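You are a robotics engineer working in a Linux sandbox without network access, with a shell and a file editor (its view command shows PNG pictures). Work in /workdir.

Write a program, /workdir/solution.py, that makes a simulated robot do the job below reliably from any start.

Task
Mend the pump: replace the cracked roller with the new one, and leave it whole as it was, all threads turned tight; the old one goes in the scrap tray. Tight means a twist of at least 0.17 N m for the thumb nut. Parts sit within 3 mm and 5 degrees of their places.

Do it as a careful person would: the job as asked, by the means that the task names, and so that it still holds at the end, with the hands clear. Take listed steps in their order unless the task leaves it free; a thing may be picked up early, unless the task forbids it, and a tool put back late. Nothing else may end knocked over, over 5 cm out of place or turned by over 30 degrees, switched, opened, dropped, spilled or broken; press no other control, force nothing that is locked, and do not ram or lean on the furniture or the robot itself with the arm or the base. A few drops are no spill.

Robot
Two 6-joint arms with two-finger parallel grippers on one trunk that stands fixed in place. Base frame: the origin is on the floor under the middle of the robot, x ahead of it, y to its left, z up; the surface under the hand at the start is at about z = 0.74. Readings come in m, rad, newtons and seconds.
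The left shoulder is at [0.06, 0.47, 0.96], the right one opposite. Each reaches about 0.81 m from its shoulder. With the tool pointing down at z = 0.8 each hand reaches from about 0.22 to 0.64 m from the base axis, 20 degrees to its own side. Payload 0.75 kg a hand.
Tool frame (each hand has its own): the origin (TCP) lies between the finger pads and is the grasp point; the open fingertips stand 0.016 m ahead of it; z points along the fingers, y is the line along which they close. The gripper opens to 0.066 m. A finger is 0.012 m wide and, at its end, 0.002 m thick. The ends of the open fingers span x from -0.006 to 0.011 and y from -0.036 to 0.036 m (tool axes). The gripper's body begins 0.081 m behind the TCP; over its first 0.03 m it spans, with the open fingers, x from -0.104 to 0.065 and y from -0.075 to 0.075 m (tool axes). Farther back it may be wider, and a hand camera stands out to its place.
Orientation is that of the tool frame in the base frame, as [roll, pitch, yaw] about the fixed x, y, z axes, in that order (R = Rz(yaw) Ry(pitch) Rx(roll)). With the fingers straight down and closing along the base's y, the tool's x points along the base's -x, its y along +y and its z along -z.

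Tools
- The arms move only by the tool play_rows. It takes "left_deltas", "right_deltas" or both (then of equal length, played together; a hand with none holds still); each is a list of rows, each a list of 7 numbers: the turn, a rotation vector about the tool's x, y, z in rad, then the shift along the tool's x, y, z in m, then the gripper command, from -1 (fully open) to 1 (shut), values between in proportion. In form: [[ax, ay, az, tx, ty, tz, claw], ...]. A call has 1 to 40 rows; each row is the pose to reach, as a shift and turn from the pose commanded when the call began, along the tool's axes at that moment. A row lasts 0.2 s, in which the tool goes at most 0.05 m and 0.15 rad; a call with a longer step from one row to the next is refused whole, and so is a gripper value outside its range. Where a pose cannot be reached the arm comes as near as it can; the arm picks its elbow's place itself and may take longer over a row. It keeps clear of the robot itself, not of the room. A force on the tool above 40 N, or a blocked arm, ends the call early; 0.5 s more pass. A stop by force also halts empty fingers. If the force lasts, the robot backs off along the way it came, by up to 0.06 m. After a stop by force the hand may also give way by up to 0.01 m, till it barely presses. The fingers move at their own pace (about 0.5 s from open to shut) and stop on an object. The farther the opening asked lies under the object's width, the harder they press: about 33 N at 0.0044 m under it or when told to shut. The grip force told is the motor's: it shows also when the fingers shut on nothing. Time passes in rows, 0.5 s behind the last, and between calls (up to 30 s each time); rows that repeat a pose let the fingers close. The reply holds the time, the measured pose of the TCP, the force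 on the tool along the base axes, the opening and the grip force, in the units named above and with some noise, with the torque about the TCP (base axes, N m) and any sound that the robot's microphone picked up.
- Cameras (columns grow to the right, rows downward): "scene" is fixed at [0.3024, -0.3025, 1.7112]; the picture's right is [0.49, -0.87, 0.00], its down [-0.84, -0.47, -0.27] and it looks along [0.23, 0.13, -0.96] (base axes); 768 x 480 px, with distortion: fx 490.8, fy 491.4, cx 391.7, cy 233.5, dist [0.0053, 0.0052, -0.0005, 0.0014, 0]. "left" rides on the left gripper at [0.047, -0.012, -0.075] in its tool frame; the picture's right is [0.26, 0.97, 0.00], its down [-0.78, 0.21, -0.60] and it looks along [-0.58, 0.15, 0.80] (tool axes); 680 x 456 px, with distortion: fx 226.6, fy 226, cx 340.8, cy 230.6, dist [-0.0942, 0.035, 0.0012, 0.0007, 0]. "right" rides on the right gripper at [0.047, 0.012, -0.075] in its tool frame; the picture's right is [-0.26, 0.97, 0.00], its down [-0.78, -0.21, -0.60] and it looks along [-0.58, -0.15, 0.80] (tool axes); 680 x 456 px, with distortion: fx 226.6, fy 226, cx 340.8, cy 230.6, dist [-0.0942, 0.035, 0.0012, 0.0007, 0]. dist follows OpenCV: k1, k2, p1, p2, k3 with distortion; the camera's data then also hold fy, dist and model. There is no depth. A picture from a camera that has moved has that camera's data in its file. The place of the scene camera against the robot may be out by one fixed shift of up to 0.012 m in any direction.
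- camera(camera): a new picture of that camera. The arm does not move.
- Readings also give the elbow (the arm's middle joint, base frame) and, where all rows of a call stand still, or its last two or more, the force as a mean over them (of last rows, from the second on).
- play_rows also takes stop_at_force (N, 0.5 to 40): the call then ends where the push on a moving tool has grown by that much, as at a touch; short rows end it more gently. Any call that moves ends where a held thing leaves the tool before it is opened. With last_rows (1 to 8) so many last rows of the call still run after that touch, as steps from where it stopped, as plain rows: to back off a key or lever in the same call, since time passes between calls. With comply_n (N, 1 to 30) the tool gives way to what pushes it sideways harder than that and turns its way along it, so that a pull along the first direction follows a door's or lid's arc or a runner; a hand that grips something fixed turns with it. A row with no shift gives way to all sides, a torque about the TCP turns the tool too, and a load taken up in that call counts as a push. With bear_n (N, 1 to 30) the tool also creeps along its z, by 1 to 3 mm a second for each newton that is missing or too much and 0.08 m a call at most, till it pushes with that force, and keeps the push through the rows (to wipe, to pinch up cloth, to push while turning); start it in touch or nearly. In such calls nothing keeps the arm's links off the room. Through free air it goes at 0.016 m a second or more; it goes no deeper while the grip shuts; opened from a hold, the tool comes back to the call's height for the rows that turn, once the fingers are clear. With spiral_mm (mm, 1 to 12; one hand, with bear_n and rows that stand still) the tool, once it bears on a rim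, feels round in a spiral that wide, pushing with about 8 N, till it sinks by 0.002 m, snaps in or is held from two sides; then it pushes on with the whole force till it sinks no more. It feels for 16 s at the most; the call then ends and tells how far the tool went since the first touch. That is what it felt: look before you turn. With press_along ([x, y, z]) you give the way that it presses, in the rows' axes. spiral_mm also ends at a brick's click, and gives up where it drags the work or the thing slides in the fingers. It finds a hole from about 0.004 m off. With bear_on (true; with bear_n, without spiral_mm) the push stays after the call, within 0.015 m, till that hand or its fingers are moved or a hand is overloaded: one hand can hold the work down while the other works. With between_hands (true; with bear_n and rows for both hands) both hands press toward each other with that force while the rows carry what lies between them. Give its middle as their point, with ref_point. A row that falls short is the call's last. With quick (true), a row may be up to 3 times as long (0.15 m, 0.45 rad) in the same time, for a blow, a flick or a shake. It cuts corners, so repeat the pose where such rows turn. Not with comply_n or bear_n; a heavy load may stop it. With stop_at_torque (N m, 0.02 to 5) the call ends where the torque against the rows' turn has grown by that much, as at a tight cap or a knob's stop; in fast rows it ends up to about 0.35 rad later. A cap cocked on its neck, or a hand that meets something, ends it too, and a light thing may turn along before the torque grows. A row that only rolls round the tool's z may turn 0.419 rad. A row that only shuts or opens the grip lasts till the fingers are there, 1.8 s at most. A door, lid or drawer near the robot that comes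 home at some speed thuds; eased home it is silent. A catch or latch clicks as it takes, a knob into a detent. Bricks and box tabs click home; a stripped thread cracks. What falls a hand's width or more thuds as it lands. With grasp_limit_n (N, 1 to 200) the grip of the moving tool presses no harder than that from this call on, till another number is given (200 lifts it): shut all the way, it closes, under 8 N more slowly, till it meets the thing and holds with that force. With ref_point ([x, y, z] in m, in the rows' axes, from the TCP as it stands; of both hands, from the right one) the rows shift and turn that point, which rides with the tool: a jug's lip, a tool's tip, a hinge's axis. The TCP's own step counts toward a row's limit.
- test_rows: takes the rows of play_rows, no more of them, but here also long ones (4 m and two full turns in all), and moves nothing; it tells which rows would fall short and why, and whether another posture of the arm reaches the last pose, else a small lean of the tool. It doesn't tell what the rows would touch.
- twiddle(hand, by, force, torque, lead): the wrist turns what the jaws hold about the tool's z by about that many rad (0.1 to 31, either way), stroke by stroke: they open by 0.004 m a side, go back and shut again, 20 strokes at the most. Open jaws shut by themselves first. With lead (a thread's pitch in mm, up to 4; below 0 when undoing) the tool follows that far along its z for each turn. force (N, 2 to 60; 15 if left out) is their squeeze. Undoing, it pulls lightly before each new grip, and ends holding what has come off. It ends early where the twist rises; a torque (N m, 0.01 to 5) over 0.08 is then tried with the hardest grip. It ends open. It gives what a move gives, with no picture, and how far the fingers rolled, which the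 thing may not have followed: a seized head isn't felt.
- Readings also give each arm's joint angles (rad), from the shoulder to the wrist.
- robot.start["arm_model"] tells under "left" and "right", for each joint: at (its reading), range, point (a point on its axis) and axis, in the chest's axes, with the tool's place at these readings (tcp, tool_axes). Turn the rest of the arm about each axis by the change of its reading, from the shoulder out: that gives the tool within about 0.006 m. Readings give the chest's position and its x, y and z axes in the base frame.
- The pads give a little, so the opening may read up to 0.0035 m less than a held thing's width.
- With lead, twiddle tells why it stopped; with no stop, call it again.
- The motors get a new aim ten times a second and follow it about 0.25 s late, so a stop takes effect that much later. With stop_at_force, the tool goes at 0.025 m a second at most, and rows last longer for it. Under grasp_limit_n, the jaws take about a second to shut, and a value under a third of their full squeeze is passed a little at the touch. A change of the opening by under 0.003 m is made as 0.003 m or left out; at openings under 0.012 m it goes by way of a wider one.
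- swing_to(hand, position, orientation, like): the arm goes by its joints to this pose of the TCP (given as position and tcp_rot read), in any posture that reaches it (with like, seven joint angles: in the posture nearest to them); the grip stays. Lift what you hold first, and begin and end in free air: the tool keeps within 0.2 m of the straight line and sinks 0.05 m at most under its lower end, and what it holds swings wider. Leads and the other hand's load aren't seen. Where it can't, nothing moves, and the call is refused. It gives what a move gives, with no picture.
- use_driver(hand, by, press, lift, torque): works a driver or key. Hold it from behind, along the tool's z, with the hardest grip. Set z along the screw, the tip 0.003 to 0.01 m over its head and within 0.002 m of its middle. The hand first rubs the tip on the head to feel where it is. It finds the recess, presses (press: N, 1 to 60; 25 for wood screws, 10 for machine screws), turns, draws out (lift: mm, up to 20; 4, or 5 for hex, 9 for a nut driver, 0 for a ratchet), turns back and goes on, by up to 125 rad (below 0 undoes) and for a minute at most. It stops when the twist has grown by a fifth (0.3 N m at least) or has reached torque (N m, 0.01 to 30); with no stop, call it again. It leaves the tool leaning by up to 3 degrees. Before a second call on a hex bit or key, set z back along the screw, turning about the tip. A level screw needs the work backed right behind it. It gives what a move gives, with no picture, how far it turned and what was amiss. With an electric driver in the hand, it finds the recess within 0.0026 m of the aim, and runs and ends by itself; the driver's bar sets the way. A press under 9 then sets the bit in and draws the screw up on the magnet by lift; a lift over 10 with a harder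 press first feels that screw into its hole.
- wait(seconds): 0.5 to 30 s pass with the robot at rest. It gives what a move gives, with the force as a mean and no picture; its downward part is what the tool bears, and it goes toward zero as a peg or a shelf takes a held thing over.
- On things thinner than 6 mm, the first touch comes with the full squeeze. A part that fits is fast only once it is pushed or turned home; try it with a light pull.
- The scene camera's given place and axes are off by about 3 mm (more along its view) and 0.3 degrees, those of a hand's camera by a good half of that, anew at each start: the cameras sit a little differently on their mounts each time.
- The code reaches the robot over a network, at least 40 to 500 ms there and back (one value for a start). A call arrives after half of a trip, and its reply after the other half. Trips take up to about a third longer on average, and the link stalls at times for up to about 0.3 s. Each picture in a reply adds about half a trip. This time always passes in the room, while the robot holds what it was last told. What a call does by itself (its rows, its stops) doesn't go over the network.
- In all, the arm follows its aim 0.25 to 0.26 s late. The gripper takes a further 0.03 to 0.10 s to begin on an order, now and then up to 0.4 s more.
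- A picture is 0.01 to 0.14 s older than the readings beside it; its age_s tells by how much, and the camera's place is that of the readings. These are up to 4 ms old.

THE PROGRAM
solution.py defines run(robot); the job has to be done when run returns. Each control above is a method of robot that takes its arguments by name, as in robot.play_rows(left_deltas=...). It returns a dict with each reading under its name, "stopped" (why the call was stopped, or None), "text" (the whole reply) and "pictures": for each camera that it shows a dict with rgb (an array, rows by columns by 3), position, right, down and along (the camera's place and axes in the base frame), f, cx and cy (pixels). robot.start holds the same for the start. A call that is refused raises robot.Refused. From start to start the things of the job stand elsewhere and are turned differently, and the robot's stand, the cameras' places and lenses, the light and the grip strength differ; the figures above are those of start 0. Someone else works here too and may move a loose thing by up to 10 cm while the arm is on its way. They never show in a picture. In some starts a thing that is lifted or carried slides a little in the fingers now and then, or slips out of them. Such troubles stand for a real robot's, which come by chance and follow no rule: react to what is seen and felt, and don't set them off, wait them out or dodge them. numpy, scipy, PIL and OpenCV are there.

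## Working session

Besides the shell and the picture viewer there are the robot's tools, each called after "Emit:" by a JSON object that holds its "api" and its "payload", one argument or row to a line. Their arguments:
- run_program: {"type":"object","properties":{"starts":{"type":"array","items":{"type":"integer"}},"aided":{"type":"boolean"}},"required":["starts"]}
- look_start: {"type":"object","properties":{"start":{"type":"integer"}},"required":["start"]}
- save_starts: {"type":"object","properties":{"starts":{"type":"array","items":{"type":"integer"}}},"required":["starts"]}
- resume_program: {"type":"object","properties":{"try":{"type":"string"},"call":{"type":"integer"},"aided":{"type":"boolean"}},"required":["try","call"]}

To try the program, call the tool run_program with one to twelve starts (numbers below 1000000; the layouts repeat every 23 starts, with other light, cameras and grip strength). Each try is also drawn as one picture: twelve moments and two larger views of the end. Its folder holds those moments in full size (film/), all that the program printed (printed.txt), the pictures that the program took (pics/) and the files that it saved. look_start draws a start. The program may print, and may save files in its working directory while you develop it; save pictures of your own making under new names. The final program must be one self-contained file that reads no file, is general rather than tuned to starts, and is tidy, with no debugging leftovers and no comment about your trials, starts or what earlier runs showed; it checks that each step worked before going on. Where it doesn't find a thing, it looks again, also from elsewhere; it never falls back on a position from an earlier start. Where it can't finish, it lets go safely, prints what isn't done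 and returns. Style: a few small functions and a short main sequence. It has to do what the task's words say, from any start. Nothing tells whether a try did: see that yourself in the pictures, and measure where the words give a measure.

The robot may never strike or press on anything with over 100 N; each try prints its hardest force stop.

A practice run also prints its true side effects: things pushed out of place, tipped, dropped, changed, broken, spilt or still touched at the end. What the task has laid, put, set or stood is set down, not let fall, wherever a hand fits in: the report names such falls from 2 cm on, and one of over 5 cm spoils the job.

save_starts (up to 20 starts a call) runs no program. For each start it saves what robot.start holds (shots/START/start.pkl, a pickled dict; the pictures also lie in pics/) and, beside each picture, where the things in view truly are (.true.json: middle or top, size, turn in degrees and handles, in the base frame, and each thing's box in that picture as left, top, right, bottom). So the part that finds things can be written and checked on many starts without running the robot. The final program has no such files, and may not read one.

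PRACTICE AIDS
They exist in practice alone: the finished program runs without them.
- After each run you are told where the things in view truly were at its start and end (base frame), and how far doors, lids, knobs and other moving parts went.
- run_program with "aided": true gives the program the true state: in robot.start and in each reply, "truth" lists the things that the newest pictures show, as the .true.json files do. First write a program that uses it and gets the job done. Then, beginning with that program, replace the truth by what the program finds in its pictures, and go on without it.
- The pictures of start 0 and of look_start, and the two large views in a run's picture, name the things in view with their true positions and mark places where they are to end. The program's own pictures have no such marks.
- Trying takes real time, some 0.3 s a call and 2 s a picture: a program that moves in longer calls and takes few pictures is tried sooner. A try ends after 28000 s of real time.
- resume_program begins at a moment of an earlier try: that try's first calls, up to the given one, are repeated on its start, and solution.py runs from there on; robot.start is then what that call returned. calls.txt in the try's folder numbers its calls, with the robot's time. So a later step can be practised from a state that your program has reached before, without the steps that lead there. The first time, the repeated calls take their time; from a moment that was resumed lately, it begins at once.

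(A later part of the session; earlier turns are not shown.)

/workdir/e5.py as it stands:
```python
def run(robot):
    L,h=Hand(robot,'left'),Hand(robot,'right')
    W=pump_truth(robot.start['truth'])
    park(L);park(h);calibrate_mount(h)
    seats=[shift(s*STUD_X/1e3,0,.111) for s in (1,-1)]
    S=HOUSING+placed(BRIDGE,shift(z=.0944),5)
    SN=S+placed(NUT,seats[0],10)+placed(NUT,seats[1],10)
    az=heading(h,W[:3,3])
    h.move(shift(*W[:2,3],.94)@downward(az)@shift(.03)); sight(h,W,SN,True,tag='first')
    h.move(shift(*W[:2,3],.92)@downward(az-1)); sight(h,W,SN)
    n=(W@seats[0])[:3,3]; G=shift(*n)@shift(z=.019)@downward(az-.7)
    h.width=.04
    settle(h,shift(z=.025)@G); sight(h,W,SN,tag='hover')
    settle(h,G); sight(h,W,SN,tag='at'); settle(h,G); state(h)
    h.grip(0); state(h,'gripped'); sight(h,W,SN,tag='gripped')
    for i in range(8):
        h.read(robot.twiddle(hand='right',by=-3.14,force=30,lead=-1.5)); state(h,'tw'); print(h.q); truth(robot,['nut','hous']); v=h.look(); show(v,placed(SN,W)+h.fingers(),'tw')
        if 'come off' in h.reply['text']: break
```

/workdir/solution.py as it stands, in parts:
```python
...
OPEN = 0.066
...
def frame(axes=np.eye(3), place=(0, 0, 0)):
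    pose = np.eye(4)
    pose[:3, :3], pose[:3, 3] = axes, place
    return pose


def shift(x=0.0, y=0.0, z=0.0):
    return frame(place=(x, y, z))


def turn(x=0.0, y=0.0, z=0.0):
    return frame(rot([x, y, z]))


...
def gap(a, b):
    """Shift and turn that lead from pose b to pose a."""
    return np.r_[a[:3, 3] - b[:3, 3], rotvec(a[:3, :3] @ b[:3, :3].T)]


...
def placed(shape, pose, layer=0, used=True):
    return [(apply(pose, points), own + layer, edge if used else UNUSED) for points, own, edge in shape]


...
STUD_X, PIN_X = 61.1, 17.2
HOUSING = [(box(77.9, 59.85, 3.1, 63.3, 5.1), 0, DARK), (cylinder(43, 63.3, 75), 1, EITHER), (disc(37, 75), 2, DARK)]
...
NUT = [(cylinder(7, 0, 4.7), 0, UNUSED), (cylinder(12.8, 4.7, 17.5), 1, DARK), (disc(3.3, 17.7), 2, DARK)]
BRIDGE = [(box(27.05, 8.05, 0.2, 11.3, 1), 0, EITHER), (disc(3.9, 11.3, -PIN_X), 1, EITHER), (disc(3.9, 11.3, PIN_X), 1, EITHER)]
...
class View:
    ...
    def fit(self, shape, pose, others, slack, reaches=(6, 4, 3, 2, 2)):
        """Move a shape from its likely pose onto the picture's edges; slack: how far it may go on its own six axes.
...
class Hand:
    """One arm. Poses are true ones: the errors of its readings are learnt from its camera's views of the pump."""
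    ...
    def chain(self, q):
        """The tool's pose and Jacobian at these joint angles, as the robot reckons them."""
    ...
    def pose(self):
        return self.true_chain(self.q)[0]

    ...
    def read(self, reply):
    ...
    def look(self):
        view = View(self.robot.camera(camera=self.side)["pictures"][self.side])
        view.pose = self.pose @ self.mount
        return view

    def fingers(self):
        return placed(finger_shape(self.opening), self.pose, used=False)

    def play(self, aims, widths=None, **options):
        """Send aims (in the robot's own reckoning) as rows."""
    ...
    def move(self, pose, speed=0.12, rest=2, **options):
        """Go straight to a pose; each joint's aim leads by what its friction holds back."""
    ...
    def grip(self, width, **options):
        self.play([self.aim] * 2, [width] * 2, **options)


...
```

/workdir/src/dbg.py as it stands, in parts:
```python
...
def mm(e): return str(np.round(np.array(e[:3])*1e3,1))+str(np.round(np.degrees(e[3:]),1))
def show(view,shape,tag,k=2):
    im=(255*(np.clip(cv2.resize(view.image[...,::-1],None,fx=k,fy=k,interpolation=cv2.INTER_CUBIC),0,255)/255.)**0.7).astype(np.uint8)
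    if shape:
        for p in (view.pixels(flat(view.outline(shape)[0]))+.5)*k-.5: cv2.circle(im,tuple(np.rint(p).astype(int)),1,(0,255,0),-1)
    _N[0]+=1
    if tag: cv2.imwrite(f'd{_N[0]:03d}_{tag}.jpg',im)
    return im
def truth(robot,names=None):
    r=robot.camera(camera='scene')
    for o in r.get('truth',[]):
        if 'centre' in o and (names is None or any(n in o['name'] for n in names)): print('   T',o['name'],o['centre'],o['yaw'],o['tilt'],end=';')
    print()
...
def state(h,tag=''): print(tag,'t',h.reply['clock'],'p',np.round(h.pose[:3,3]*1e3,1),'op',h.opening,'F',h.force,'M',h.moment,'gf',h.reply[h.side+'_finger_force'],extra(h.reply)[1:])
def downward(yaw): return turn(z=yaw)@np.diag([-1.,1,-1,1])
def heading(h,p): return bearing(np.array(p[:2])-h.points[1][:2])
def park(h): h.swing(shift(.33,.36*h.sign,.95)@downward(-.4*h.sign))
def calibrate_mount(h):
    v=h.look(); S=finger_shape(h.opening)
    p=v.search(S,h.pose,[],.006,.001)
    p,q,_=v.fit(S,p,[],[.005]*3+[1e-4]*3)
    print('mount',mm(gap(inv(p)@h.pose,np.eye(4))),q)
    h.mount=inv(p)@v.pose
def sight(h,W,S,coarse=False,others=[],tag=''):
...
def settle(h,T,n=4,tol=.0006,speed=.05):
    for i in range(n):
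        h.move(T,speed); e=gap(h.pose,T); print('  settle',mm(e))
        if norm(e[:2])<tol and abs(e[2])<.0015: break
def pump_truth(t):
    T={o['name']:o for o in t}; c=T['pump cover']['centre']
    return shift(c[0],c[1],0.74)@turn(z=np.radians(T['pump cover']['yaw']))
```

View /workdir/v/m.png

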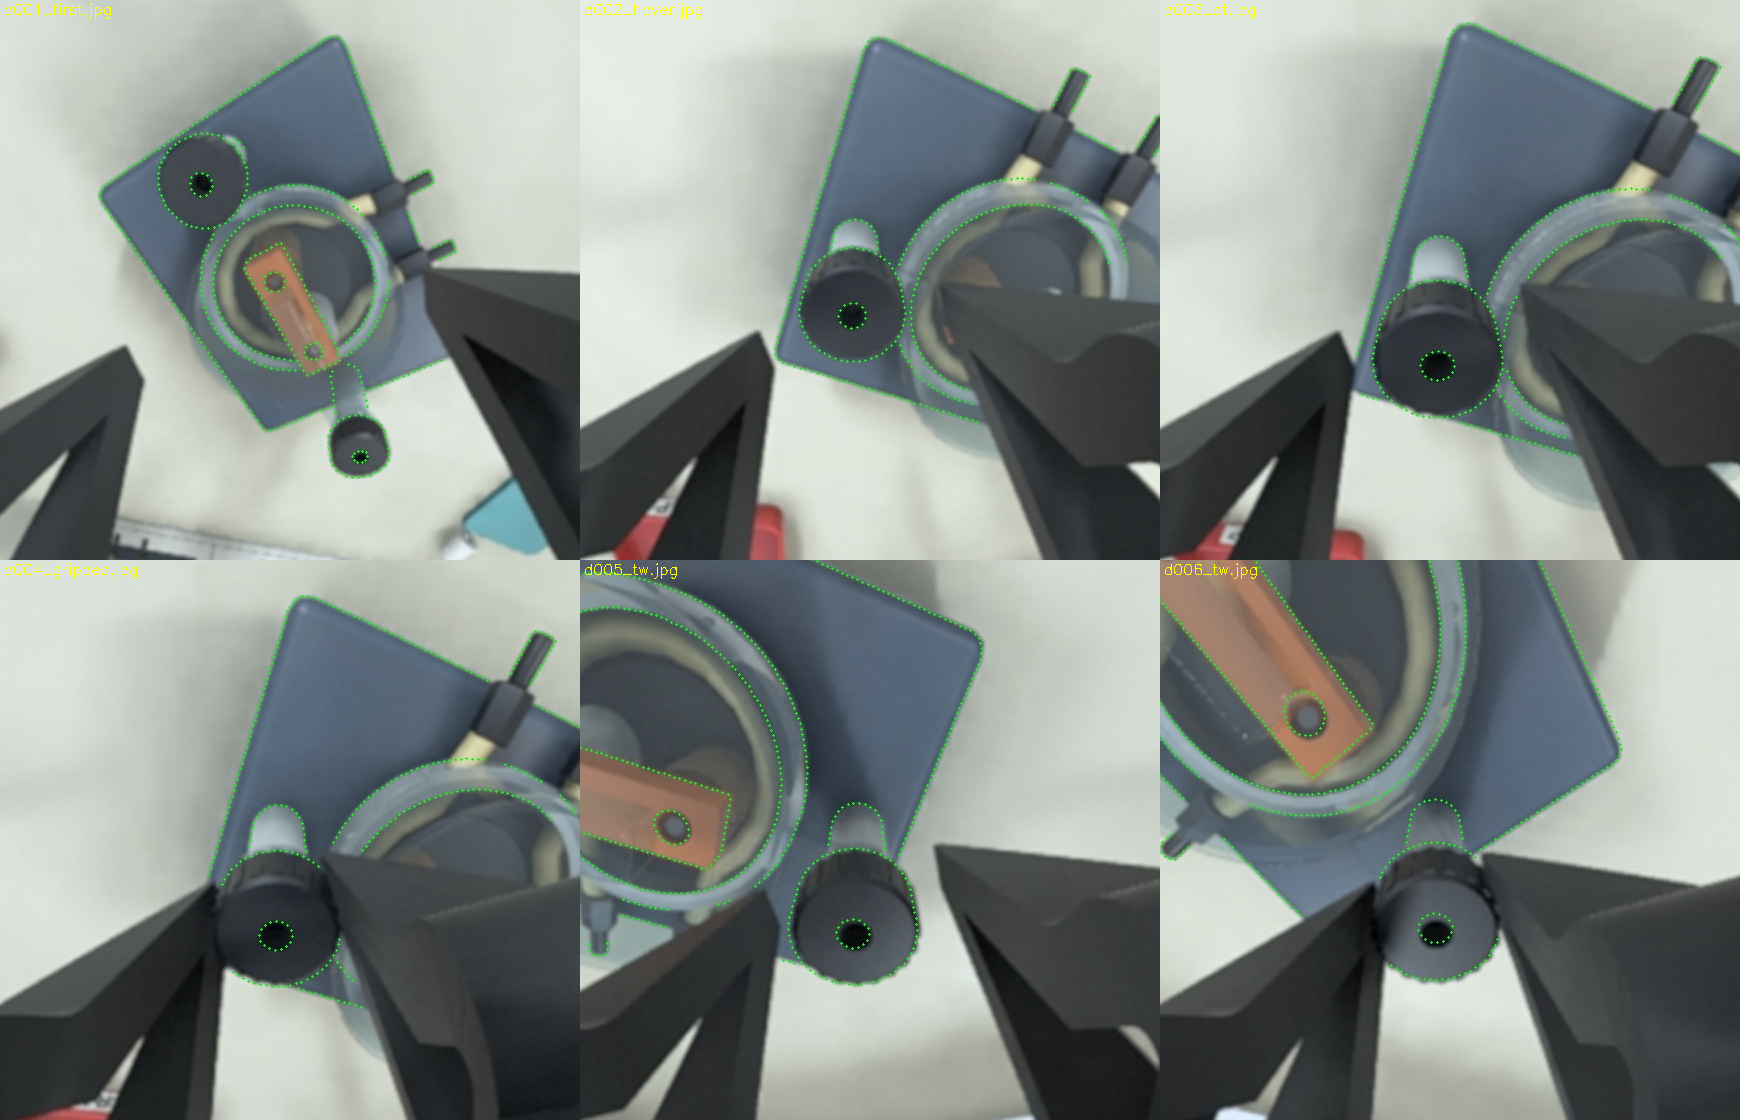

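```bash
cd /workdir; cat >> src/dbg.py <<'EOF'
def roll(h,by,dz=0,step=.4,rest=1,**kw):
    n=int(abs(by)/step)+1
    if dz: h.play([shift(z=dz)@h.aim])
    A=[h.aim@turn(z=by*min(k/n,1)) for k in range(1,n+1+rest)]
    rows=[[0,0,by*min(k/n,1),0,0,0,1-2*h.width/OPEN] for k in range(1,n+1+rest)]
    h.read(h.robot.play_rows(**{h.side+'_deltas':rows},**kw)); h.aim=A[-1]
    if h.reply['stopped']: h.aim=h.chain(h.q)[0]
EOF
python3 - <<'EOF'
s=open('e5.py').read()
a=s.index("    h.grip(0)")
s=s[:a]+"""    N=W@seats[0]; S1=S+placed(NUT,seats[1],10)
    for i in range(9):
        roll(h,2.8-h.q[5]); h.grip(0,grasp_limit_n=200 if i==0 else 12); state(h,'gripped')
        if i==0:
            for k in range(10): roll(h,-.03); state(h,'  break %.3f'%h.q[5])
        roll(h,-2.8-h.q[5]); state(h,'turned'); h.grip(.034)
        truth(robot,['nut','hous'])
        v=sight(h,W,S1,others=placed(NUT,N,10,False))
        N,q,_=v.fit(NUT,N,h.fingers(),[.001,.001,.003,.05,.05,1e-4]); print('NUT',mm(gap(N,W@seats[0])),q)
        show(v,placed(NUT,N,10)+placed(S1,W)+h.fingers(),'tw')
        dz=N[2,3]+.019-h.pose[2,3]
        if dz>.001: h.move(shift(*N[:2,3],N[2,3]+.019)@frame(h.pose[:3,:3]))
"""
open('e6.py','w').write(s)
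EOF
cat src/[a-d]_*.py src/dbg.py e6.py > solution.py
```

```text
(no output)
```

Emit:
{"api": "run_program", "payload": {
  "starts": [4],
  "aided": true
}}

```text
start 4: the program ran to its end; ended at 147 s after 83 calls; force stops 0; side effects: none; picture: runs/009_start4/film.png
truly, at the start (base frame, m): dosing pump housing middle [0.455, -0.143, 0.801], turned -126.0 degrees; pump roller middle [0.47, -0.132, 0.82], turned -126.0 degrees; new roller middle [0.636, 0.119, 0.751], turned -94.0 degrees; roller bridge middle [0.46, -0.146, 0.84], turned -126.0 degrees; pump cover middle [0.46, -0.146, 0.841], turned -126.0 degrees; thumb nut middle [0.496, -0.097, 0.86], turned -126.0 degrees; thumb nut middle [0.425, -0.196, 0.86], turned -126.0 degrees; cracked roller middle [0.45, -0.16, 0.82], turned -126.0 degrees; scrap tray top [0.629, -0.381, 0.744], turned -110.0 degrees; doser spares board middle [0.568, 0.155, 0.75], turned -93.0 degrees
truly, at the end (base frame, m): dosing pump housing middle [0.455, -0.143, 0.801], turned -126.0 degrees; pump roller middle [0.47, -0.132, 0.82], turned -126.0 degrees; new roller middle [0.636, 0.119, 0.751], turned -94.0 degrees; roller bridge middle [0.46, -0.146, 0.84], turned -126.0 degrees; pump cover middle [0.46, -0.146, 0.841], turned -126.0 degrees; thumb nut middle [0.496, -0.097, 0.86], turned -126.0 degrees; thumb nut middle [0.424, -0.196, 0.866], turned -135.0 degrees; cracked roller middle [0.45, -0.16, 0.82], turned -126.0 degrees; scrap tray top [0.629, -0.381, 0.744], turned -110.0 degrees; scrap tray middle [0.629, -0.381, 0.752], turned -110.0 degrees; doser spares board middle [0.568, 0.155, 0.75], turned -93.0 degrees; doser leaflet middle [0.817, -0.023, 0.873], turned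 -79.0 degrees
0.1 -0.1][-0. -0. -0.] 0.97 sd [0.2 0.2 0.2][0.1 0.2 0.1]
NUT [ 0.1 -0.2  3.8][-0.2 -3.2 -0. ] 1.0
gripped t 104.5 p [ 424.6 -195.2  873. ] op 0.0242 F [-2.  -0.4  1.7] M [0.03 0.28 0.02] gf 9.6 ["right joints allow a turn about the tool's z of: [0.175, -5.76]"]
turned t 108.2 p [ 424.6 -195.7  873.1] op 0.0238 F [-4.2 -1.9  3.7] M [ 0.02 -0.15 -0.04] gf 10.1 ["right joints allow a turn about the tool's z of: [5.76, -0.175]"]
   T dosing pump housing [0.455, -0.143, 0.801] -126.0 0;   T thumb nut [0.496, -0.097, 0.86] -126.0 0;   T thumb nut [0.425, -0.196, 0.865] -12.0 0;
 sight [ 0.1 -0.   0.1][-0.  -0.1 -0. ] 0.98 sd [0.2 0.2 0.2][0.1 0.2 0.1]
NUT [ 0.1 -0.1  4.6][-0.1 -3.3 -0. ] 0.9529411764705882
gripped t 117.8 p [ 423.7 -196.9  873.8] op 0.0242 F [5.6 3.7 0.4] M [-0.31  0.21  0.  ] gf 9.9 ["right joints allow a turn about the tool's z of: [0.175, -5.76]"]
turned t 121.6 p [ 423.8 -195.8  874.5] op 0.0238 F [2.9 3.  1.1] M [ 0.23 -0.22 -0.07] gf 9.8 ["right joints allow a turn about the tool's z of: [5.76, -0.175]"]
   T dosing pump housing [0.455, -0.143, 0.801] -126.0 0;   T thumb nut [0.496, -0.097, 0.86] -126.0 0;   T thumb nut [0.425, -0.196, 0.866] -56.0 0;
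 sight [-0.1  0.  -0.1][0. 0. 0.] 0.99 sd [0.2 0.2 0.2][0.1 0.2 0.1]
NUT [ 0.3 -0.1  5.4][-0.  -2.7 -0. ] 1.0
gripped t 129.4 p [ 424.6 -196.1  874.4] op 0.0242 F [ 4.3  3.7 -0.2] M [ 0.06 -0.13  0.02] gf 9.3 ["right joints allow a turn about the tool's z of: [0.175, -5.76]"]
turned t 133.2 p [ 423.8 -196.3  874.7] op 0.0242 F [-2.5 -0.5  0.3] M [ 0.18 -0.19 -0.04] gf 9.2 ["right joints allow a turn about the tool's z of: [5.76, -0.175]"]
   T dosing pump housing [0.455, -0.143, 0.801] -126.0 0;   T thumb nut [0.496, -0.097, 0.86] -126.0 0;   T thumb nut [0.425, -0.196, 0.866] -96.0 0;
 sight [-0.1  0.1  0.1][-0. -0.  0.] 0.98 sd [0.2 0.2 0.2][0.1 0.2 0.1]
NUT [ 0.1 -0.3  5.4][ 0.3 -3.3  0. ] 1.0
gripped t 141.1 p [ 424.3 -196.   874.7] op 0.0242 F [4.9 4.4 0. ] M [ 0.09 -0.03 -0.03] gf 9.9 ["right joints allow a turn about the tool's z of: [0.175, -5.76]"]
turned t 144.8 p [ 424.1 -196.1  874.9] op 0.0242 F [ 8.3  7.  -0.7] M [-0.09  0.1   0.01] gf 9.7 ["right joints allow a turn about the tool's z of: [5.76, -0.175]"]
   T dosing pump housing [0.455, -0.143, 0.801] -126.0 0;   T thumb nut [0.496, -0.097, 0.86] -126.0 0;   T thumb nut [0.424, -0.196, 0.866] -135.0 0;
 sight [ 0.   0.  -0.1][0. 0. 0.] 0.98 sd [0.2 0.2 0.2][0.1 0.2 0.1]
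NUT [ 0.  -0.3  5.4][ 0.2 -3.1  0. ] 0.9759036144578314
```

```bash
cd /workdir; tail -n +19 runs/009_start4/printed.txt | sed 's/\["right joints.*//; s/dosing pump//' | cut -c1-200
```

```text
  break 2.693 t 34.6 p [ 424.3 -196.6  869.5] op 0.0238 F [5.3 3.1 5.6] M [-0.25  0.13 -0.1 ] gf 33.4 
  break 2.665 t 35.7 p [ 424.3 -196.7  869.4] op 0.0238 F [4.7 3.4 5.9] M [-0.24 -0.03 -0.1 ] gf 33.1 
  break 2.635 t 36.8 p [ 424.3 -196.6  869.4] op 0.0238 F [4.  4.2 6.4] M [-0.36  0.05 -0.1 ] gf 33.3 
  break 2.598 t 38.0 p [ 424.4 -196.7  869.5] op 0.0238 F [4.1 3.6 5.6] M [-0.28  0.01 -0.12] gf 32.6 
  break 2.567 t 39.1 p [ 424.4 -196.6  869.5] op 0.0238 F [5.5 3.2 6.1] M [-0.28  0.05 -0.05] gf 32.4 
  break 2.536 t 40.3 p [ 424.4 -196.6  869.5] op 0.0238 F [5.3 3.2 4.8] M [-0.25  0.08 -0.02] gf 32.7 
  break 2.513 t 41.4 p [ 424.5 -196.6  869.6] op 0.0238 F [3.  2.8 5.5] M [-0.03  0.23 -0.08] gf 33.5 
turned t 45.1 p [ 423.7 -196.1  870.2] op 0.0238 F [1.8 3.3 6.1] M [ 0.01 -0.16 -0.07] gf 32.5 
   T  housing [0.455, -0.143, 0.801] -126.0 0;   T thumb nut [0.496, -0.097, 0.86] -126.0 0;   T thumb nut [0.425, -0.196, 0.861] -165.0 0;
 sight [-0.5  0.1  0.2][-0.1  0.1  0. ] 0.98 sd [0.2 0.2 0.2][0.1 0.2 0.1]
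NUT [-0.  -0.1  0.3][-0.  -2.3  0. ] 0.9879518072289156
gripped t 53.8 p [ 423.8 -196.5  869.7] op 0.0246 F [5.9 4.4 4. ] M [-0.29  0.2   0.  ] gf 9.8 
turned t 57.5 p [ 423.3 -196.   870.1] op 0.0246 F [3.4 2.2 6.1] M [ 0.04 -0.07 -0.06] gf 9.9 
   T  housing [0.455, -0.143, 0.801] -126.0 0;   T thumb nut [0.496, -0.097, 0.86] -126.0 0;   T thumb nut [0.425, -0.196, 0.862] 154.0 0;
 sight [ 0.1  0.  -0.1][-0.  0. -0.] 0.99 sd [0.2 0.2 0.2][0.1 0.2 0.1]
NUT [-0.  -0.1  1.1][-0.1 -2.7 -0. ] 0.9642857142857143
gripped t 67.6 p [ 424.3 -196.   871.7] op 0.0242 F [-3.6 -2.9 -0.2] M [ 0.3  -0.1  -0.04] gf 9.8 
turned t 71.3 p [ 423.9 -196.   872.1] op 0.0242 F [-12.5  -8.8   0. ] M [ 0.22 -0.23 -0.12] gf 9.4 
   T  housing [0.455, -0.143, 0.801] -126.0 0;   T thumb nut [0.496, -0.097, 0.86] -126.0 0;   T thumb nut [0.425, -0.196, 0.863] 114.0 0;
 sight [0.1 0.2 0.1][0.1 0.  0. ] 0.99 sd [0.2 0.2 0.2][0.1 0.2 0.1]
NUT [ 0.1 -0.1  1.9][ 0.2 -3.2  0. ] 0.9882352941176471
gripped t 80.0 p [ 424.5 -195.7  872.2] op 0.0242 F [-5.2 -1.6  1.4] M [-0.22 -0.03  0.02] gf 9.8 
turned t 83.8 p [ 424.4 -195.9  872.7] op 0.0242 F [-4.9 -1.4  3.1] M [ 0.09 -0.36 -0.03] gf 9.6 
   T  housing [0.455, -0.143, 0.801] -126.0 0;   T thumb nut [0.496, -0.097, 0.86] -126.0 0;   T thumb nut [0.425, -0.196, 0.864] 73.0 0;
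 sight [-0.1  0.1  0. ][-0.  0. -0.] 0.98 sd [0.2 0.2 0.2][0.1 0.2 0.1]
NUT [ 0.1 -0.2  2.8][-0.1 -3.1 -0. ] 0.9529411764705882
gripped t 92.2 p [ 424.9 -194.8  872.8] op 0.0242 F [-1.7  0.   2.2] M [ 0.02  0.15 -0.05] gf 9.1 
turned t 96.0 p [ 424.9 -195.5  873.1] op 0.0242 F [2.8 2.  6.2] M [-0.21  0.31 -0.05] gf 10.4 
   T  housing [0.455, -0.143, 0.801] -126.0 0;   T thumb nut [0.496, -0.097, 0.86] -126.0 0;   T thumb nut [0.425, -0.196, 0.864] 31.0 0;
 sight [-0.  -0.1 -0.1][-0. -0. -0.] 0.97 sd [0.2 0.2 0.2][0.1 0.2 0.1]
NUT [ 0.1 -0.2  3.8][-0.2 -3.2 -0. ] 1.0
gripped t 104.5 p [ 424.6 -195.2  873. ] op 0.0242 F [-2.  -0.4  1.7] M [0.03 0.28 0.02] gf 9.6 
turned t 108.2 p [ 424.6 -195.7  873.1] op 0.0238 F [-4.2 -1.9  3.7] M [ 0.02 -0.15 -0.04] gf 10.1 
   T  housing [0.455, -0.143, 0.801] -126.0 0;   T thumb nut [0.496, -0.097, 0.86] -126.0 0;   T thumb nut [0.425, -0.196, 0.865] -12.0 0;
 sight [ 0.1 -0.   0.1][-0.  -0.1 -0. ] 0.98 sd [0.2 0.2 0.2][0.1 0.2 0.1]
NUT [ 0.1 -0.1  4.6][-0.1 -3.3 -0. ] 0.9529411764705882
gripped t 117.8 p [ 423.7 -196.9  873.8] op 0.0242 F [5.6 3.7 0.4] M [-0.31  0.21  0.  ] gf 9.9 
turned t 121.6 p [ 423.8 -195.8  874.5] op 0.0238 F [2.9 3.  1.1] M [ 0.23 -0.22 -0.07] gf 9.8 
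   T  housing [0.455, -0.143, 0.801] -126.0 0;   T thumb nut [0.496, -0.097, 0.86] -126.0 0;   T thumb nut [0.425, -0.196, 0.866] -56.0 0;
 sight [-0.1  0.  -0.1][0. 0. 0.] 0.99 sd [0.2 0.2 0.2][0.1 0.2 0.1]
NUT [ 0.3 -0.1  5.4][-0.  -2.7 -0. ] 1.0
gripped t 129.4 p [ 424.6 -196.1  874.4] op 0.0242 F [ 4.3  3.7 -0.2] M [ 0.06 -0.13  0.02] gf 9.3 
turned t 133.2 p [ 423.8 -196.3  874.7] op 0.0242 F [-2.5 -0.5  0.3] M [ 0.18 -0.19 -0.04] gf 9.2 
   T  housing [0.455, -0.143, 0.801] -126.0 0;   T thumb nut [0.496, -0.097, 0.86] -126.0 0;   T thumb nut [0.425, -0.196, 0.866] -96.0 0;
 sight [-0.1  0.1  0.1][-0. -0.  0.] 0.98 sd [0.2 0.2 0.2][0.1 0.2 0.1]
NUT [ 0.1 -0.3  5.4][ 0.3 -3.3  0. ] 1.0
gripped t 141.1 p [ 424.3 -196.   874.7] op 0.0242 F [4.9 4.4 0. ] M [ 0.09 -0.03 -0.03] gf 9.9 
turned t 144.8 p [ 424.1 -196.1  874.9] op 0.0242 F [ 8.3  7.  -0.7] M [-0.09  0.1   0.01] gf 9.7 
   T  housing [0.455, -0.143, 0.801] -126.0 0;   T thumb nut [0.496, -0.097, 0.86] -126.0 0;   T thumb nut [0.424, -0.196, 0.866] -135.0 0;
 sight [ 0.   0.  -0.1][0. 0. 0.] 0.98 sd [0.2 0.2 0.2][0.1 0.2 0.1]
NUT [ 0.  -0.3  5.4][ 0.2 -3.1  0. ] 0.9759036144578314
```

```bash
cd /workdir; cat > e7.py <<'EOF'
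def run(robot):
    L,h=Hand(robot,'left'),Hand(robot,'right')
    W=pump_truth(robot.start['truth'])
    park(L);park(h);calibrate_mount(h)
    seats=[shift(s*STUD_X/1e3,0,.111) for s in (1,-1)]
    S=HOUSING+placed(BRIDGE,shift(z=.0944),5)
    SN=S+placed(NUT,seats[0],10)+placed(NUT,seats[1],10)
    az=heading(h,W[:3,3])
    h.move(shift(*W[:2,3],.93)@downward(az)@shift(.04)); sight(h,W,SN,True,tag='first')
    if W[1,3]>-.12:
        N=W@seats[1]; S1=S+placed(NUT,seats[0],10); az=heading(h,N[:3,3])
        R=downward(az)@turn(y=-.33)
        G=lambda N: shift(*N[:3,3])@shift(z=.008)@R@shift(z=-.013)
        h.width=.04
        settle(h,G(N)@shift(z=-.03),1); sight(h,W,SN,tag='hover')
        settle(h,G(N),2); sight(h,W,SN); settle(h,G(N)); state(h); print(h.q)
        for i in range(3):
            roll(h,2.8-h.q[5]); h.grip(0,grasp_limit_n=20 if i==0 else 9); state(h,'gripped')
            for k in range(4): roll(h,-1.4); state(h,'turned')
            h.grip(.036)
            truth(robot,['nut','hous'])
    else:
        G=W@shift(z=.1165)@downward(np.pi)@turn(y=-.05)@shift(-.003,0,-.012)
        h.width=.025
        settle(h,shift(z=.025)@G,1); sight(h,W,SN,tag='hover')
        settle(h,G,2); sight(h,W,SN); settle(h,G); state(h); print(h.q)
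        h.grip(0); state(h,'gripped'); sight(h,W,SN,tag='gr')
        for d in [(.02,0),(.04,0),(.08,0),(.08,-.02),(.08,-.04),(.08,0),(.04,0),(0,0)]:
            T=shift(*W[:2,:2]@d)@G
            h.move(T,.03); state(h,'drag'); print(mm(gap(h.pose,T))); truth(robot,['cover','hous'])
            v=h.look(); P,q,_=v.fit(SN,h.pose@inv(G)@W,h.fingers(),[.01]*3+[.1]*3,(12,8,6,4,2,2)); print('PUMP',d,mm(gap(inv(W)@P,np.eye(4))),q)
        h.grip(.03); h.move(shift(z=.03)@G)
EOF
cat src/[a-d]_*.py src/dbg.py e7.py > solution.py
```

```text
(no output)
```

Emit:
{"api": "run_program", "payload": {
  "starts": [0,12],
  "aided": true
}}

```text
start 0: the program crashed; ended at 63 s after 38 calls; force stops 1, the hardest at 40 N; side effects: dp cover is still touched; picture: runs/010_start0/film.png
truly, at the start (base frame, m): dosing pump housing middle [0.529, -0.137, 0.801], turned -117.0 degrees; pump roller middle [0.542, -0.125, 0.82], turned -117.0 degrees; new roller middle [0.587, 0.146, 0.762], turned 110.0 degrees; roller bridge middle [0.534, -0.14, 0.84], turned -117.0 degrees; pump cover middle [0.534, -0.14, 0.841], turned -117.0 degrees; thumb nut middle [0.562, -0.086, 0.86], turned -117.0 degrees; thumb nut middle [0.506, -0.195, 0.86], turned -117.0 degrees; cracked roller middle [0.526, -0.156, 0.82], turned -117.0 degrees; scrap tray top [0.516, -0.374, 0.744], turned -91.0 degrees; doser spares board middle [0.546, 0.141, 0.75], turned -78.0 degrees; scrap tray middle [0.516, -0.374, 0.752], turned -91.0 degrees
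truly, at the end (base frame, m): dosing pump housing middle [0.53, -0.153, 0.801], turned -118.0 degrees; pump roller middle [0.544, -0.141, 0.82], turned -117.0 degrees; new roller middle [0.587, 0.146, 0.762], turned 110.0 degrees; roller bridge middle [0.536, -0.155, 0.84], turned -118.0 degrees; pump cover middle [0.536, -0.155, 0.841], turned -118.0 degrees; thumb nut middle [0.564, -0.101, 0.86], turned -118.0 degrees; thumb nut middle [0.507, -0.209, 0.86], turned -118.0 degrees; cracked roller middle [0.528, -0.171, 0.82], turned -118.0 degrees; scrap tray top [0.516, -0.374, 0.744], turned -91.0 degrees; doser leaflet middle [0.778, -0.152, 0.873], turned -86.0 degrees; scrap tray middle [0.516, -0.374, 0.752], turned -91.0 degrees; doser spares board middle [0.546, 0.141, 0.75], turned -78.0 degrees
 [ 486.5 -201.4  868.3] op 0.011 F [-27.4  -9.1   4. ] M [-0.22 -0.2  -0.08] gf 33.1 ["right joints allow a turn about the tool's z of: [3.665, -2.269]"]
[-12.3   7.8  -0.3][-0.   1.6  0.6]
   T dosing pump housing [0.479, -0.201, 0.802] -116.0 1;   T pump cover [0.485, -0.204, 0.842] -116.0 1;
PUMP (0.08, 0) [ 78.8 -16.2   0.9][-0.9  0.   0.4] 0.7807757166947723
drag t 57.7 p [ 512.2 -180.7  867.4] op 0.011 F [-29.6 -21.2   2.8] M [ 0.22 -0.38 -0.05] gf 33.4 ["right joints allow a turn about the tool's z of: [3.491, -2.443]"]
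[-4.8 -7.2 -1.2][-1.   1.5 -0.4]
   T dosing pump housing [0.505, -0.181, 0.802] -117.0 0;   T pump cover [0.511, -0.184, 0.841] -117.0 0;
PUMP (0.04, 0) [48.9 -1.   0.1][-0.1  0.  -0.5] 0.8116438356164384
Traceback (most recent call last):
  File "solution.py", line 432, in run
    h.move(T,.03); state(h,'drag'); print(mm(gap(h.pose,T))); truth(robot,['cover','hous'])
    ~~~~~~^^^^^^^
  File "solution.py", line 341, in move
    self.play(aims + aims[-1:] * rest, **options)
    ~~~~~~~~~^^^^^^^^^^^^^^^^^^^^^^^^^^^^^^^^^^^^
  File "solution.py", line 323, in play
    raise Trouble(f"the {self.side} arm was stopped: " + self.reply["text"])
<run_path>.Trouble: the right arm was stopped: clock: 62.7
left_position: [0.3295, 0.36, 0.9426]
left_tcp_rot: [3.14, -0.028, 2.746]
left_ft_force: [-0.2, -0.4, -0.3]
left_mean force: [11.31, -5.32, 1.22]
left_moment: [-0.12, -0.16, 0.01]
left_opening: 0.066
left_finger_force: 0.0
left_joint angles: [0.389, -0.12, 0.0, 2.112, -0.002, 1.178, -0.007]
left_elbow: [0.0821, 0.4608, 1.265]
right_position: [0.5367, -0.1532, 0.8679]
right_tcp_rot: [3.134, 0.012, -2.018]
right_ft_force: [-17.1, -9.9, 0.1]
right_mean force: [-28.73, -24.59, 2.81]
right_moment: [0.17, -0.22, -0.05]
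right_opening: 0.011
right_finger_force: 33.3
right_joint angles: [0.583, 0.904, 0.0, 0.77, 0.012, 1.461, -0.543]
right_elbow: [0.2879, -0.3199, 1.0989]
right joints allow a turn about the tool's z of: [3.491, -2.443]
chest position: [-0.0, -0.0, 0.9601]
chest axes: [[1.0, 0.0001, 0.0], [-0.0001, 1.0, 0.0], [0.0, 0.0, 1.0]]
stops so far: 1, the hardest at 40 N
stopped in row 11 (right hand): the force on the tool passed its limit at 40 N (the readings are from after the stop); the commanded pose is now the measured one

start 12: the program ran to its end; ended at 71 s after 38 calls; force stops 0; side effects: none; picture: runs/010_start12/film.png
truly, at the start (base frame, m): dosing pump housing middle [0.526, -0.103, 0.801], turned -117.0 degrees; pump roller middle [0.539, -0.09, 0.82], turned -117.0 degrees; new roller middle [0.474, 0.146, 0.762], turned -66.0 degrees; roller bridge middle [0.531, -0.105, 0.84], turned -117.0 degrees; pump cover middle [0.531, -0.105, 0.841], turned -117.0 degrees; thumb nut middle [0.558, -0.051, 0.86], turned -117.0 degrees; thumb nut middle [0.504, -0.16, 0.86], turned -117.0 degrees; cracked roller middle [0.523, -0.121, 0.82], turned -117.0 degrees; scrap tray top [0.509, -0.358, 0.744], turned -94.0 degrees; scrap tray middle [0.509, -0.358, 0.752], turned -94.0 degrees; doser spares board middle [0.51, 0.17, 0.75], turned -72.0 degrees
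truly, at the end (base frame, m): dosing pump housing middle [0.526, -0.102, 0.801], turned -117.0 degrees; pump roller middle [0.539, -0.09, 0.82], turned -117.0 degrees; new roller middle [0.474, 0.146, 0.762], turned -66.0 degrees; roller bridge middle [0.531, -0.105, 0.84], turned -117.0 degrees; pump cover middle [0.531, -0.105, 0.841], turned -117.0 degrees; thumb nut middle [0.558, -0.05, 0.863], turned 142.0 degrees; thumb nut middle [0.504, -0.159, 0.86], turned -117.0 degrees; cracked roller middle [0.524, -0.12, 0.82], turned -117.0 degrees; scrap tray top [0.509, -0.358, 0.744], turned -94.0 degrees; doser leaflet middle [0.78, -0.021, 0.873], turned -86.0 degrees; doser spares board middle [0.51, 0.17, 0.75], turned -72.0 degrees; scrap tray middle [0.509, -0.358, 0.752], turned -94.0 degrees
07] gf 18.1 ["right joints allow a turn about the tool's z of: [2.967, -2.967]"]
turned t 34.2 p [556.  -52.6 873.1] op 0.0261 F [ 1.   0.7 -2.4] M [-0.08  0.19 -0.07] gf 21.5 ["right joints allow a turn about the tool's z of: [4.363, -1.571]"]
turned t 36.5 p [556.1 -52.3 875.1] op 0.0244 F [9.9 8.9 1.4] M [-0.27  0.23 -0.05] gf 19.3 ["right joints allow a turn about the tool's z of: [5.76, -0.175]"]
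   T dosing pump housing [0.526, -0.102, 0.801] -117.0 0;   T thumb nut [0.558, -0.05, 0.861] -141.0 0;   T thumb nut [0.504, -0.159, 0.86] -117.0 0;
gripped t 44.6 p [555.6 -53.2 872.9] op 0.0249 F [12.5 11.7  0.7] M [-0.06  0.12 -0.04] gf 8.2 ["right joints allow a turn about the tool's z of: [0.175, -5.76]"]
turned t 46.5 p [557.6 -53.3 873.3] op 0.0264 F [19.  16.5  0.5] M [-0.26  0.24 -0.09] gf 11.1 ["right joints allow a turn about the tool's z of: [1.571, -4.363]"]
turned t 48.8 p [555.6 -52.5 873.8] op 0.0241 F [17.  17.1  3. ] M [-0.19  0.23 -0.05] gf 7.3 ["right joints allow a turn about the tool's z of: [2.967, -2.967]"]
turned t 50.6 p [556.9 -53.5 873.5] op 0.0264 F [-16.2 -13.   -1.5] M [ 0.31 -0.13 -0.07] gf 10.4 ["right joints allow a turn about the tool's z of: [4.363, -1.571]"]
turned t 52.4 p [555.9 -52.2 874.9] op 0.0252 F [-21.  -16.1  -1.4] M [ 0.17 -0.29  0.01] gf 6.3 ["right joints allow a turn about the tool's z of: [5.76, -0.175]"]
   T dosing pump housing [0.526, -0.102, 0.801] -117.0 0;   T thumb nut [0.558, -0.05, 0.862] -171.0 0;   T thumb nut [0.504, -0.159, 0.86] -117.0 0;
gripped t 60.6 p [555.6 -53.1 874.6] op 0.0249 F [-17.9 -14.5   0.9] M [ 0.24 -0.18 -0.01] gf 8.0 ["right joints allow a turn about the tool's z of: [0.175, -5.76]"]
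turned t 62.4 p [556.4 -53.1 876.1] op 0.0267 F [-15.3 -12.5   1.3] M [ 0.03 -0.07 -0.06] gf 9.6 ["right joints allow a turn about the tool's z of: [1.571, -4.363]"]
turned t 64.8 p [555.7 -52.7 876.6] op 0.0241 F [-23.2 -19.3  -7.8] M [ 0.26 -0.27 -0.02] gf 8.0 ["right joints allow a turn about the tool's z of: [2.967, -2.967]"]
turned t 66.6 p [555.9 -53.  876.9] op 0.0264 F [10.4 10.4  3.3] M [-0.11  0.21 -0.06] gf 11.0 ["right joints allow a turn about the tool's z of: [4.363, -1.571]"]
turned t 68.5 p [556.2 -52.4 877.5] op 0.0249 F [13.1 11.6  3.2] M [-0.14  0.32 -0.08] gf 5.9 ["right joints allow a turn about the tool's z of: [5.76, -0.175]"]
   T dosing pump housing [0.526, -0.102, 0.801] -117.0 0;   T thumb nut [0.558, -0.05, 0.863] 142.0 0;   T thumb nut [0.504, -0.159, 0.86] -117.0 0;
```

```bash
cd /workdir; for s in 0 12; do cat runs/010_start$s/printed.txt | sed 's/\["right joints.*//; s/dosing pump//' | cut -c1-200 | head -34; done
```

```text
mount [2.4 2.1 2.4][-0. -0.  0.] 0.8817204301075269
 sight [ 0.1  0.9 -0.4][ 0.1 -0.3 -2.3] 0.96 sd [0.5 0.5 0.4][0.2 0.2 0.2]
  settle [-0.5 -1.4 -2.2][-0.1  0.3 -0.2]
 sight [-0.   0.4 -0. ][-0.2  0.  -0. ] 0.93 sd [0.2 0.2 0.2][0.1 0.1 0.1]
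  settle [ 1.1  1.  -0.2][0.1 0.  0.2]
  settle [ 1.6  0.4 -0.2][-0.  -0.1 -0.2]
 sight [-0.2  0.  -0.2][-0.1  0.1  0. ] 0.91 sd [0.1 0.1 0.2][0.1 0.1 0.1]
  settle [ 1.2  0.7 -0.4][-0.   0.   0.2]
  settle [ 0.9  0.7 -1.3][-0.   0.1  0.2]
  settle [ 0.8  0.5 -1.4][-0.2 -0.  -0.4]
  settle [-0.2  0.4 -1.5][-0.2  0.1  0.1]
 t 26.6 p [ 534.9 -137.4  867.2] op 0.0249 F [23.8 17.1  1.3] M [-0.31  0.23 -0.01] gf 0.1 
[ 0.601   0.9071  0.7667  0.0259  1.4291 -0.5448]
gripped t 28.3 p [ 534.7 -137.5  867.3] op 0.011 F [24.6 18.2  0. ] M [-0.36  0.31 -0.03] gf 33.3 
 sight [0.2 0.  0.1][ 0.1  0.  -0. ] 0.9 sd [0.1 0.2 0.2][0.1 0.1 0.1]
drag t 31.6 p [ 525.  -147.8  868. ] op 0.011 F [26.5 21.8 -0.2] M [-0.35  0.36  0.07] gf 33.1 
[-1.   7.9 -0.6][ 0.9 -0.4  0.8]
   T  housing [0.519, -0.147, 0.802] -116.0 0;   T pump cover [0.524, -0.15, 0.841] -116.0 0;
PUMP (0.02, 0) [12.6 -4.1  0.7][0.  0.4 0.8] 0.857379767827529
drag t 35.8 p [ 513.6 -161.6  867.6] op 0.011 F [24.3 22.7  0.5] M [-0.16  0.22  0.07] gf 32.5 
[-3.3 11.9 -1. ][ 1.  -0.3  1.3]
   T  housing [0.507, -0.161, 0.802] -115.0 0;   T pump cover [0.513, -0.164, 0.841] -115.0 0;
PUMP (0.04, 0) [30.3 -8.   0.4][-0.   0.2  1.4] 0.8578512396694215
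drag t 40.9 p [ 495.  -196.6  868. ] op 0.011 F [17.8 18.6 -1.9] M [ 0.08  0.32 -0.03] gf 32.9 
[-3.7 12.6 -0.7][ 0.8 -0.2  1. ]
   T  housing [0.489, -0.196, 0.802] -116.0 0;   T pump cover [0.495, -0.199, 0.841] -116.0 0;
PUMP (0.08, 0) [69.7 -8.8  0.7][-0.   0.3  1. ] 0.8180300500834724
drag t 44.7 p [ 487.7 -200.3  867.9] op 0.011 F [26.  13.1 -1. ] M [-0.17  0.36 -0.04] gf 33.5 
[ 6.8 -0.2 -0.7][ 0.3 -0.8 -0.4]
   T  housing [0.483, -0.2, 0.802] -117.0 0;   T pump cover [0.488, -0.203, 0.841] -117.0 0;
PUMP (0.08, -0.02) [ 76.5 -12.9   0.6][ 0.2  0.2 -0.5] 0.8093645484949833
drag t 48.9 p [ 474.4 -198.5  869.4] op 0.011 F [26.7  7.9  1.1] M [-0.22  0.07 -0.01] gf 33.1 
[11.3 -7.5  0.8][ 0.  -1.4 -0.9]
   T  housing [0.47, -0.199, 0.803] -118.0 2;   T pump cover [0.475, -0.201, 0.843] -118.0 2;
mount [ 1.1 -0.2  1.4][-0.  0.  0.] 0.9836065573770492
 sight [-1.6  2.4  1.4][ 2.6  0.5 -0.4] 0.95 sd [0.5 0.5 0.4][0.2 0.2 0.2]
  settle [-0.4 -0.7 -2.5][-0.2 -0.1  0.2]
 sight [ 1.1 -0.8 -0.4][-0.1 -0.1  0. ] 0.96 sd [0.3 0.2 0.2][0.2 0.2 0.2]
  settle [-2.4 -1.1 -3.8][-0.3  0.4  0.1]
  settle [-2.  -0.7 -3.8][-0.3  0.6 -0.2]
 sight [-0.1  0.  -0.2][ 0.1 -0.1  0. ] 0.93 sd [0.2 0.2 0.2][0.2 0.2 0.2]
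  settle [-0.9  0.4 -0.4][ 0.   0.3 -0.2]
  settle [ 0.2  0.3 -2.1][-0.1 -0.2  0.1]
  settle [-0.2  0.7 -2.2][ 0.1 -0.   0. ]
  settle [-0.3 -0.8 -2.5][-0.1  0.3 -0. ]
 t 23.7 p [555.2 -54.1 868.8] op 0.04 F [-2.5 -1.6 -3.2] M [ 0.19 -0.24 -0.01] gf 0.0 
[ 0.7076  1.0205  0.5795 -0.0372  1.2381  0.0005]
gripped t 28.2 p [555.6 -54.4 871. ] op 0.0249 F [-4.3 -2.4  0.2] M [0.03 0.27 0.03] gf 18.7 
turned t 30.0 p [558.1 -54.2 872.2] op 0.0264 F [6.2 3.5 0.2] M [-0.12  0.28 -0.11] gf 20.0 
turned t 32.3 p [556.4 -51.8 874.3] op 0.0238 F [14.8 13.8 -0.1] M [ 0.07  0.2  -0.07] gf 18.1 
turned t 34.2 p [556.  -52.6 873.1] op 0.0261 F [ 1.   0.7 -2.4] M [-0.08  0.19 -0.07] gf 21.5 
turned t 36.5 p [556.1 -52.3 875.1] op 0.0244 F [9.9 8.9 1.4] M [-0.27  0.23 -0.05] gf 19.3 
   T  housing [0.526, -0.102, 0.801] -117.0 0;   T thumb nut [0.558, -0.05, 0.861] -141.0 0;   T thumb nut [0.504, -0.159, 0.86] -117.0 0;
gripped t 44.6 p [555.6 -53.2 872.9] op 0.0249 F [12.5 11.7  0.7] M [-0.06  0.12 -0.04] gf 8.2 
turned t 46.5 p [557.6 -53.3 873.3] op 0.0264 F [19.  16.5  0.5] M [-0.26  0.24 -0.09] gf 11.1 
turned t 48.8 p [555.6 -52.5 873.8] op 0.0241 F [17.  17.1  3. ] M [-0.19  0.23 -0.05] gf 7.3 
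turned t 50.6 p [556.9 -53.5 873.5] op 0.0264 F [-16.2 -13.   -1.5] M [ 0.31 -0.13 -0.07] gf 10.4 
turned t 52.4 p [555.9 -52.2 874.9] op 0.0252 F [-21.  -16.1  -1.4] M [ 0.17 -0.29  0.01] gf 6.3 
   T  housing [0.526, -0.102, 0.801] -117.0 0;   T thumb nut [0.558, -0.05, 0.862] -171.0 0;   T thumb nut [0.504, -0.159, 0.86] -117.0 0;
gripped t 60.6 p [555.6 -53.1 874.6] op 0.0249 F [-17.9 -14.5   0.9] M [ 0.24 -0.18 -0.01] gf 8.0 
turned t 62.4 p [556.4 -53.1 876.1] op 0.0267 F [-15.3 -12.5   1.3] M [ 0.03 -0.07 -0.06] gf 9.6 
turned t 64.8 p [555.7 -52.7 876.6] op 0.0241 F [-23.2 -19.3  -7.8] M [ 0.26 -0.27 -0.02] gf 8.0 
turned t 66.6 p [555.9 -53.  876.9] op 0.0264 F [10.4 10.4  3.3] M [-0.11  0.21 -0.06] gf 11.0 
turned t 68.5 p [556.2 -52.4 877.5] op 0.0249 F [13.1 11.6  3.2] M [-0.14  0.32 -0.08] gf 5.9 
   T  housing [0.526, -0.102, 0.801] -117.0 0;   T thumb nut [0.558, -0.05, 0.863] 142.0 0;   T thumb nut [0.504, -0.159, 0.86] -117.0 0;
```

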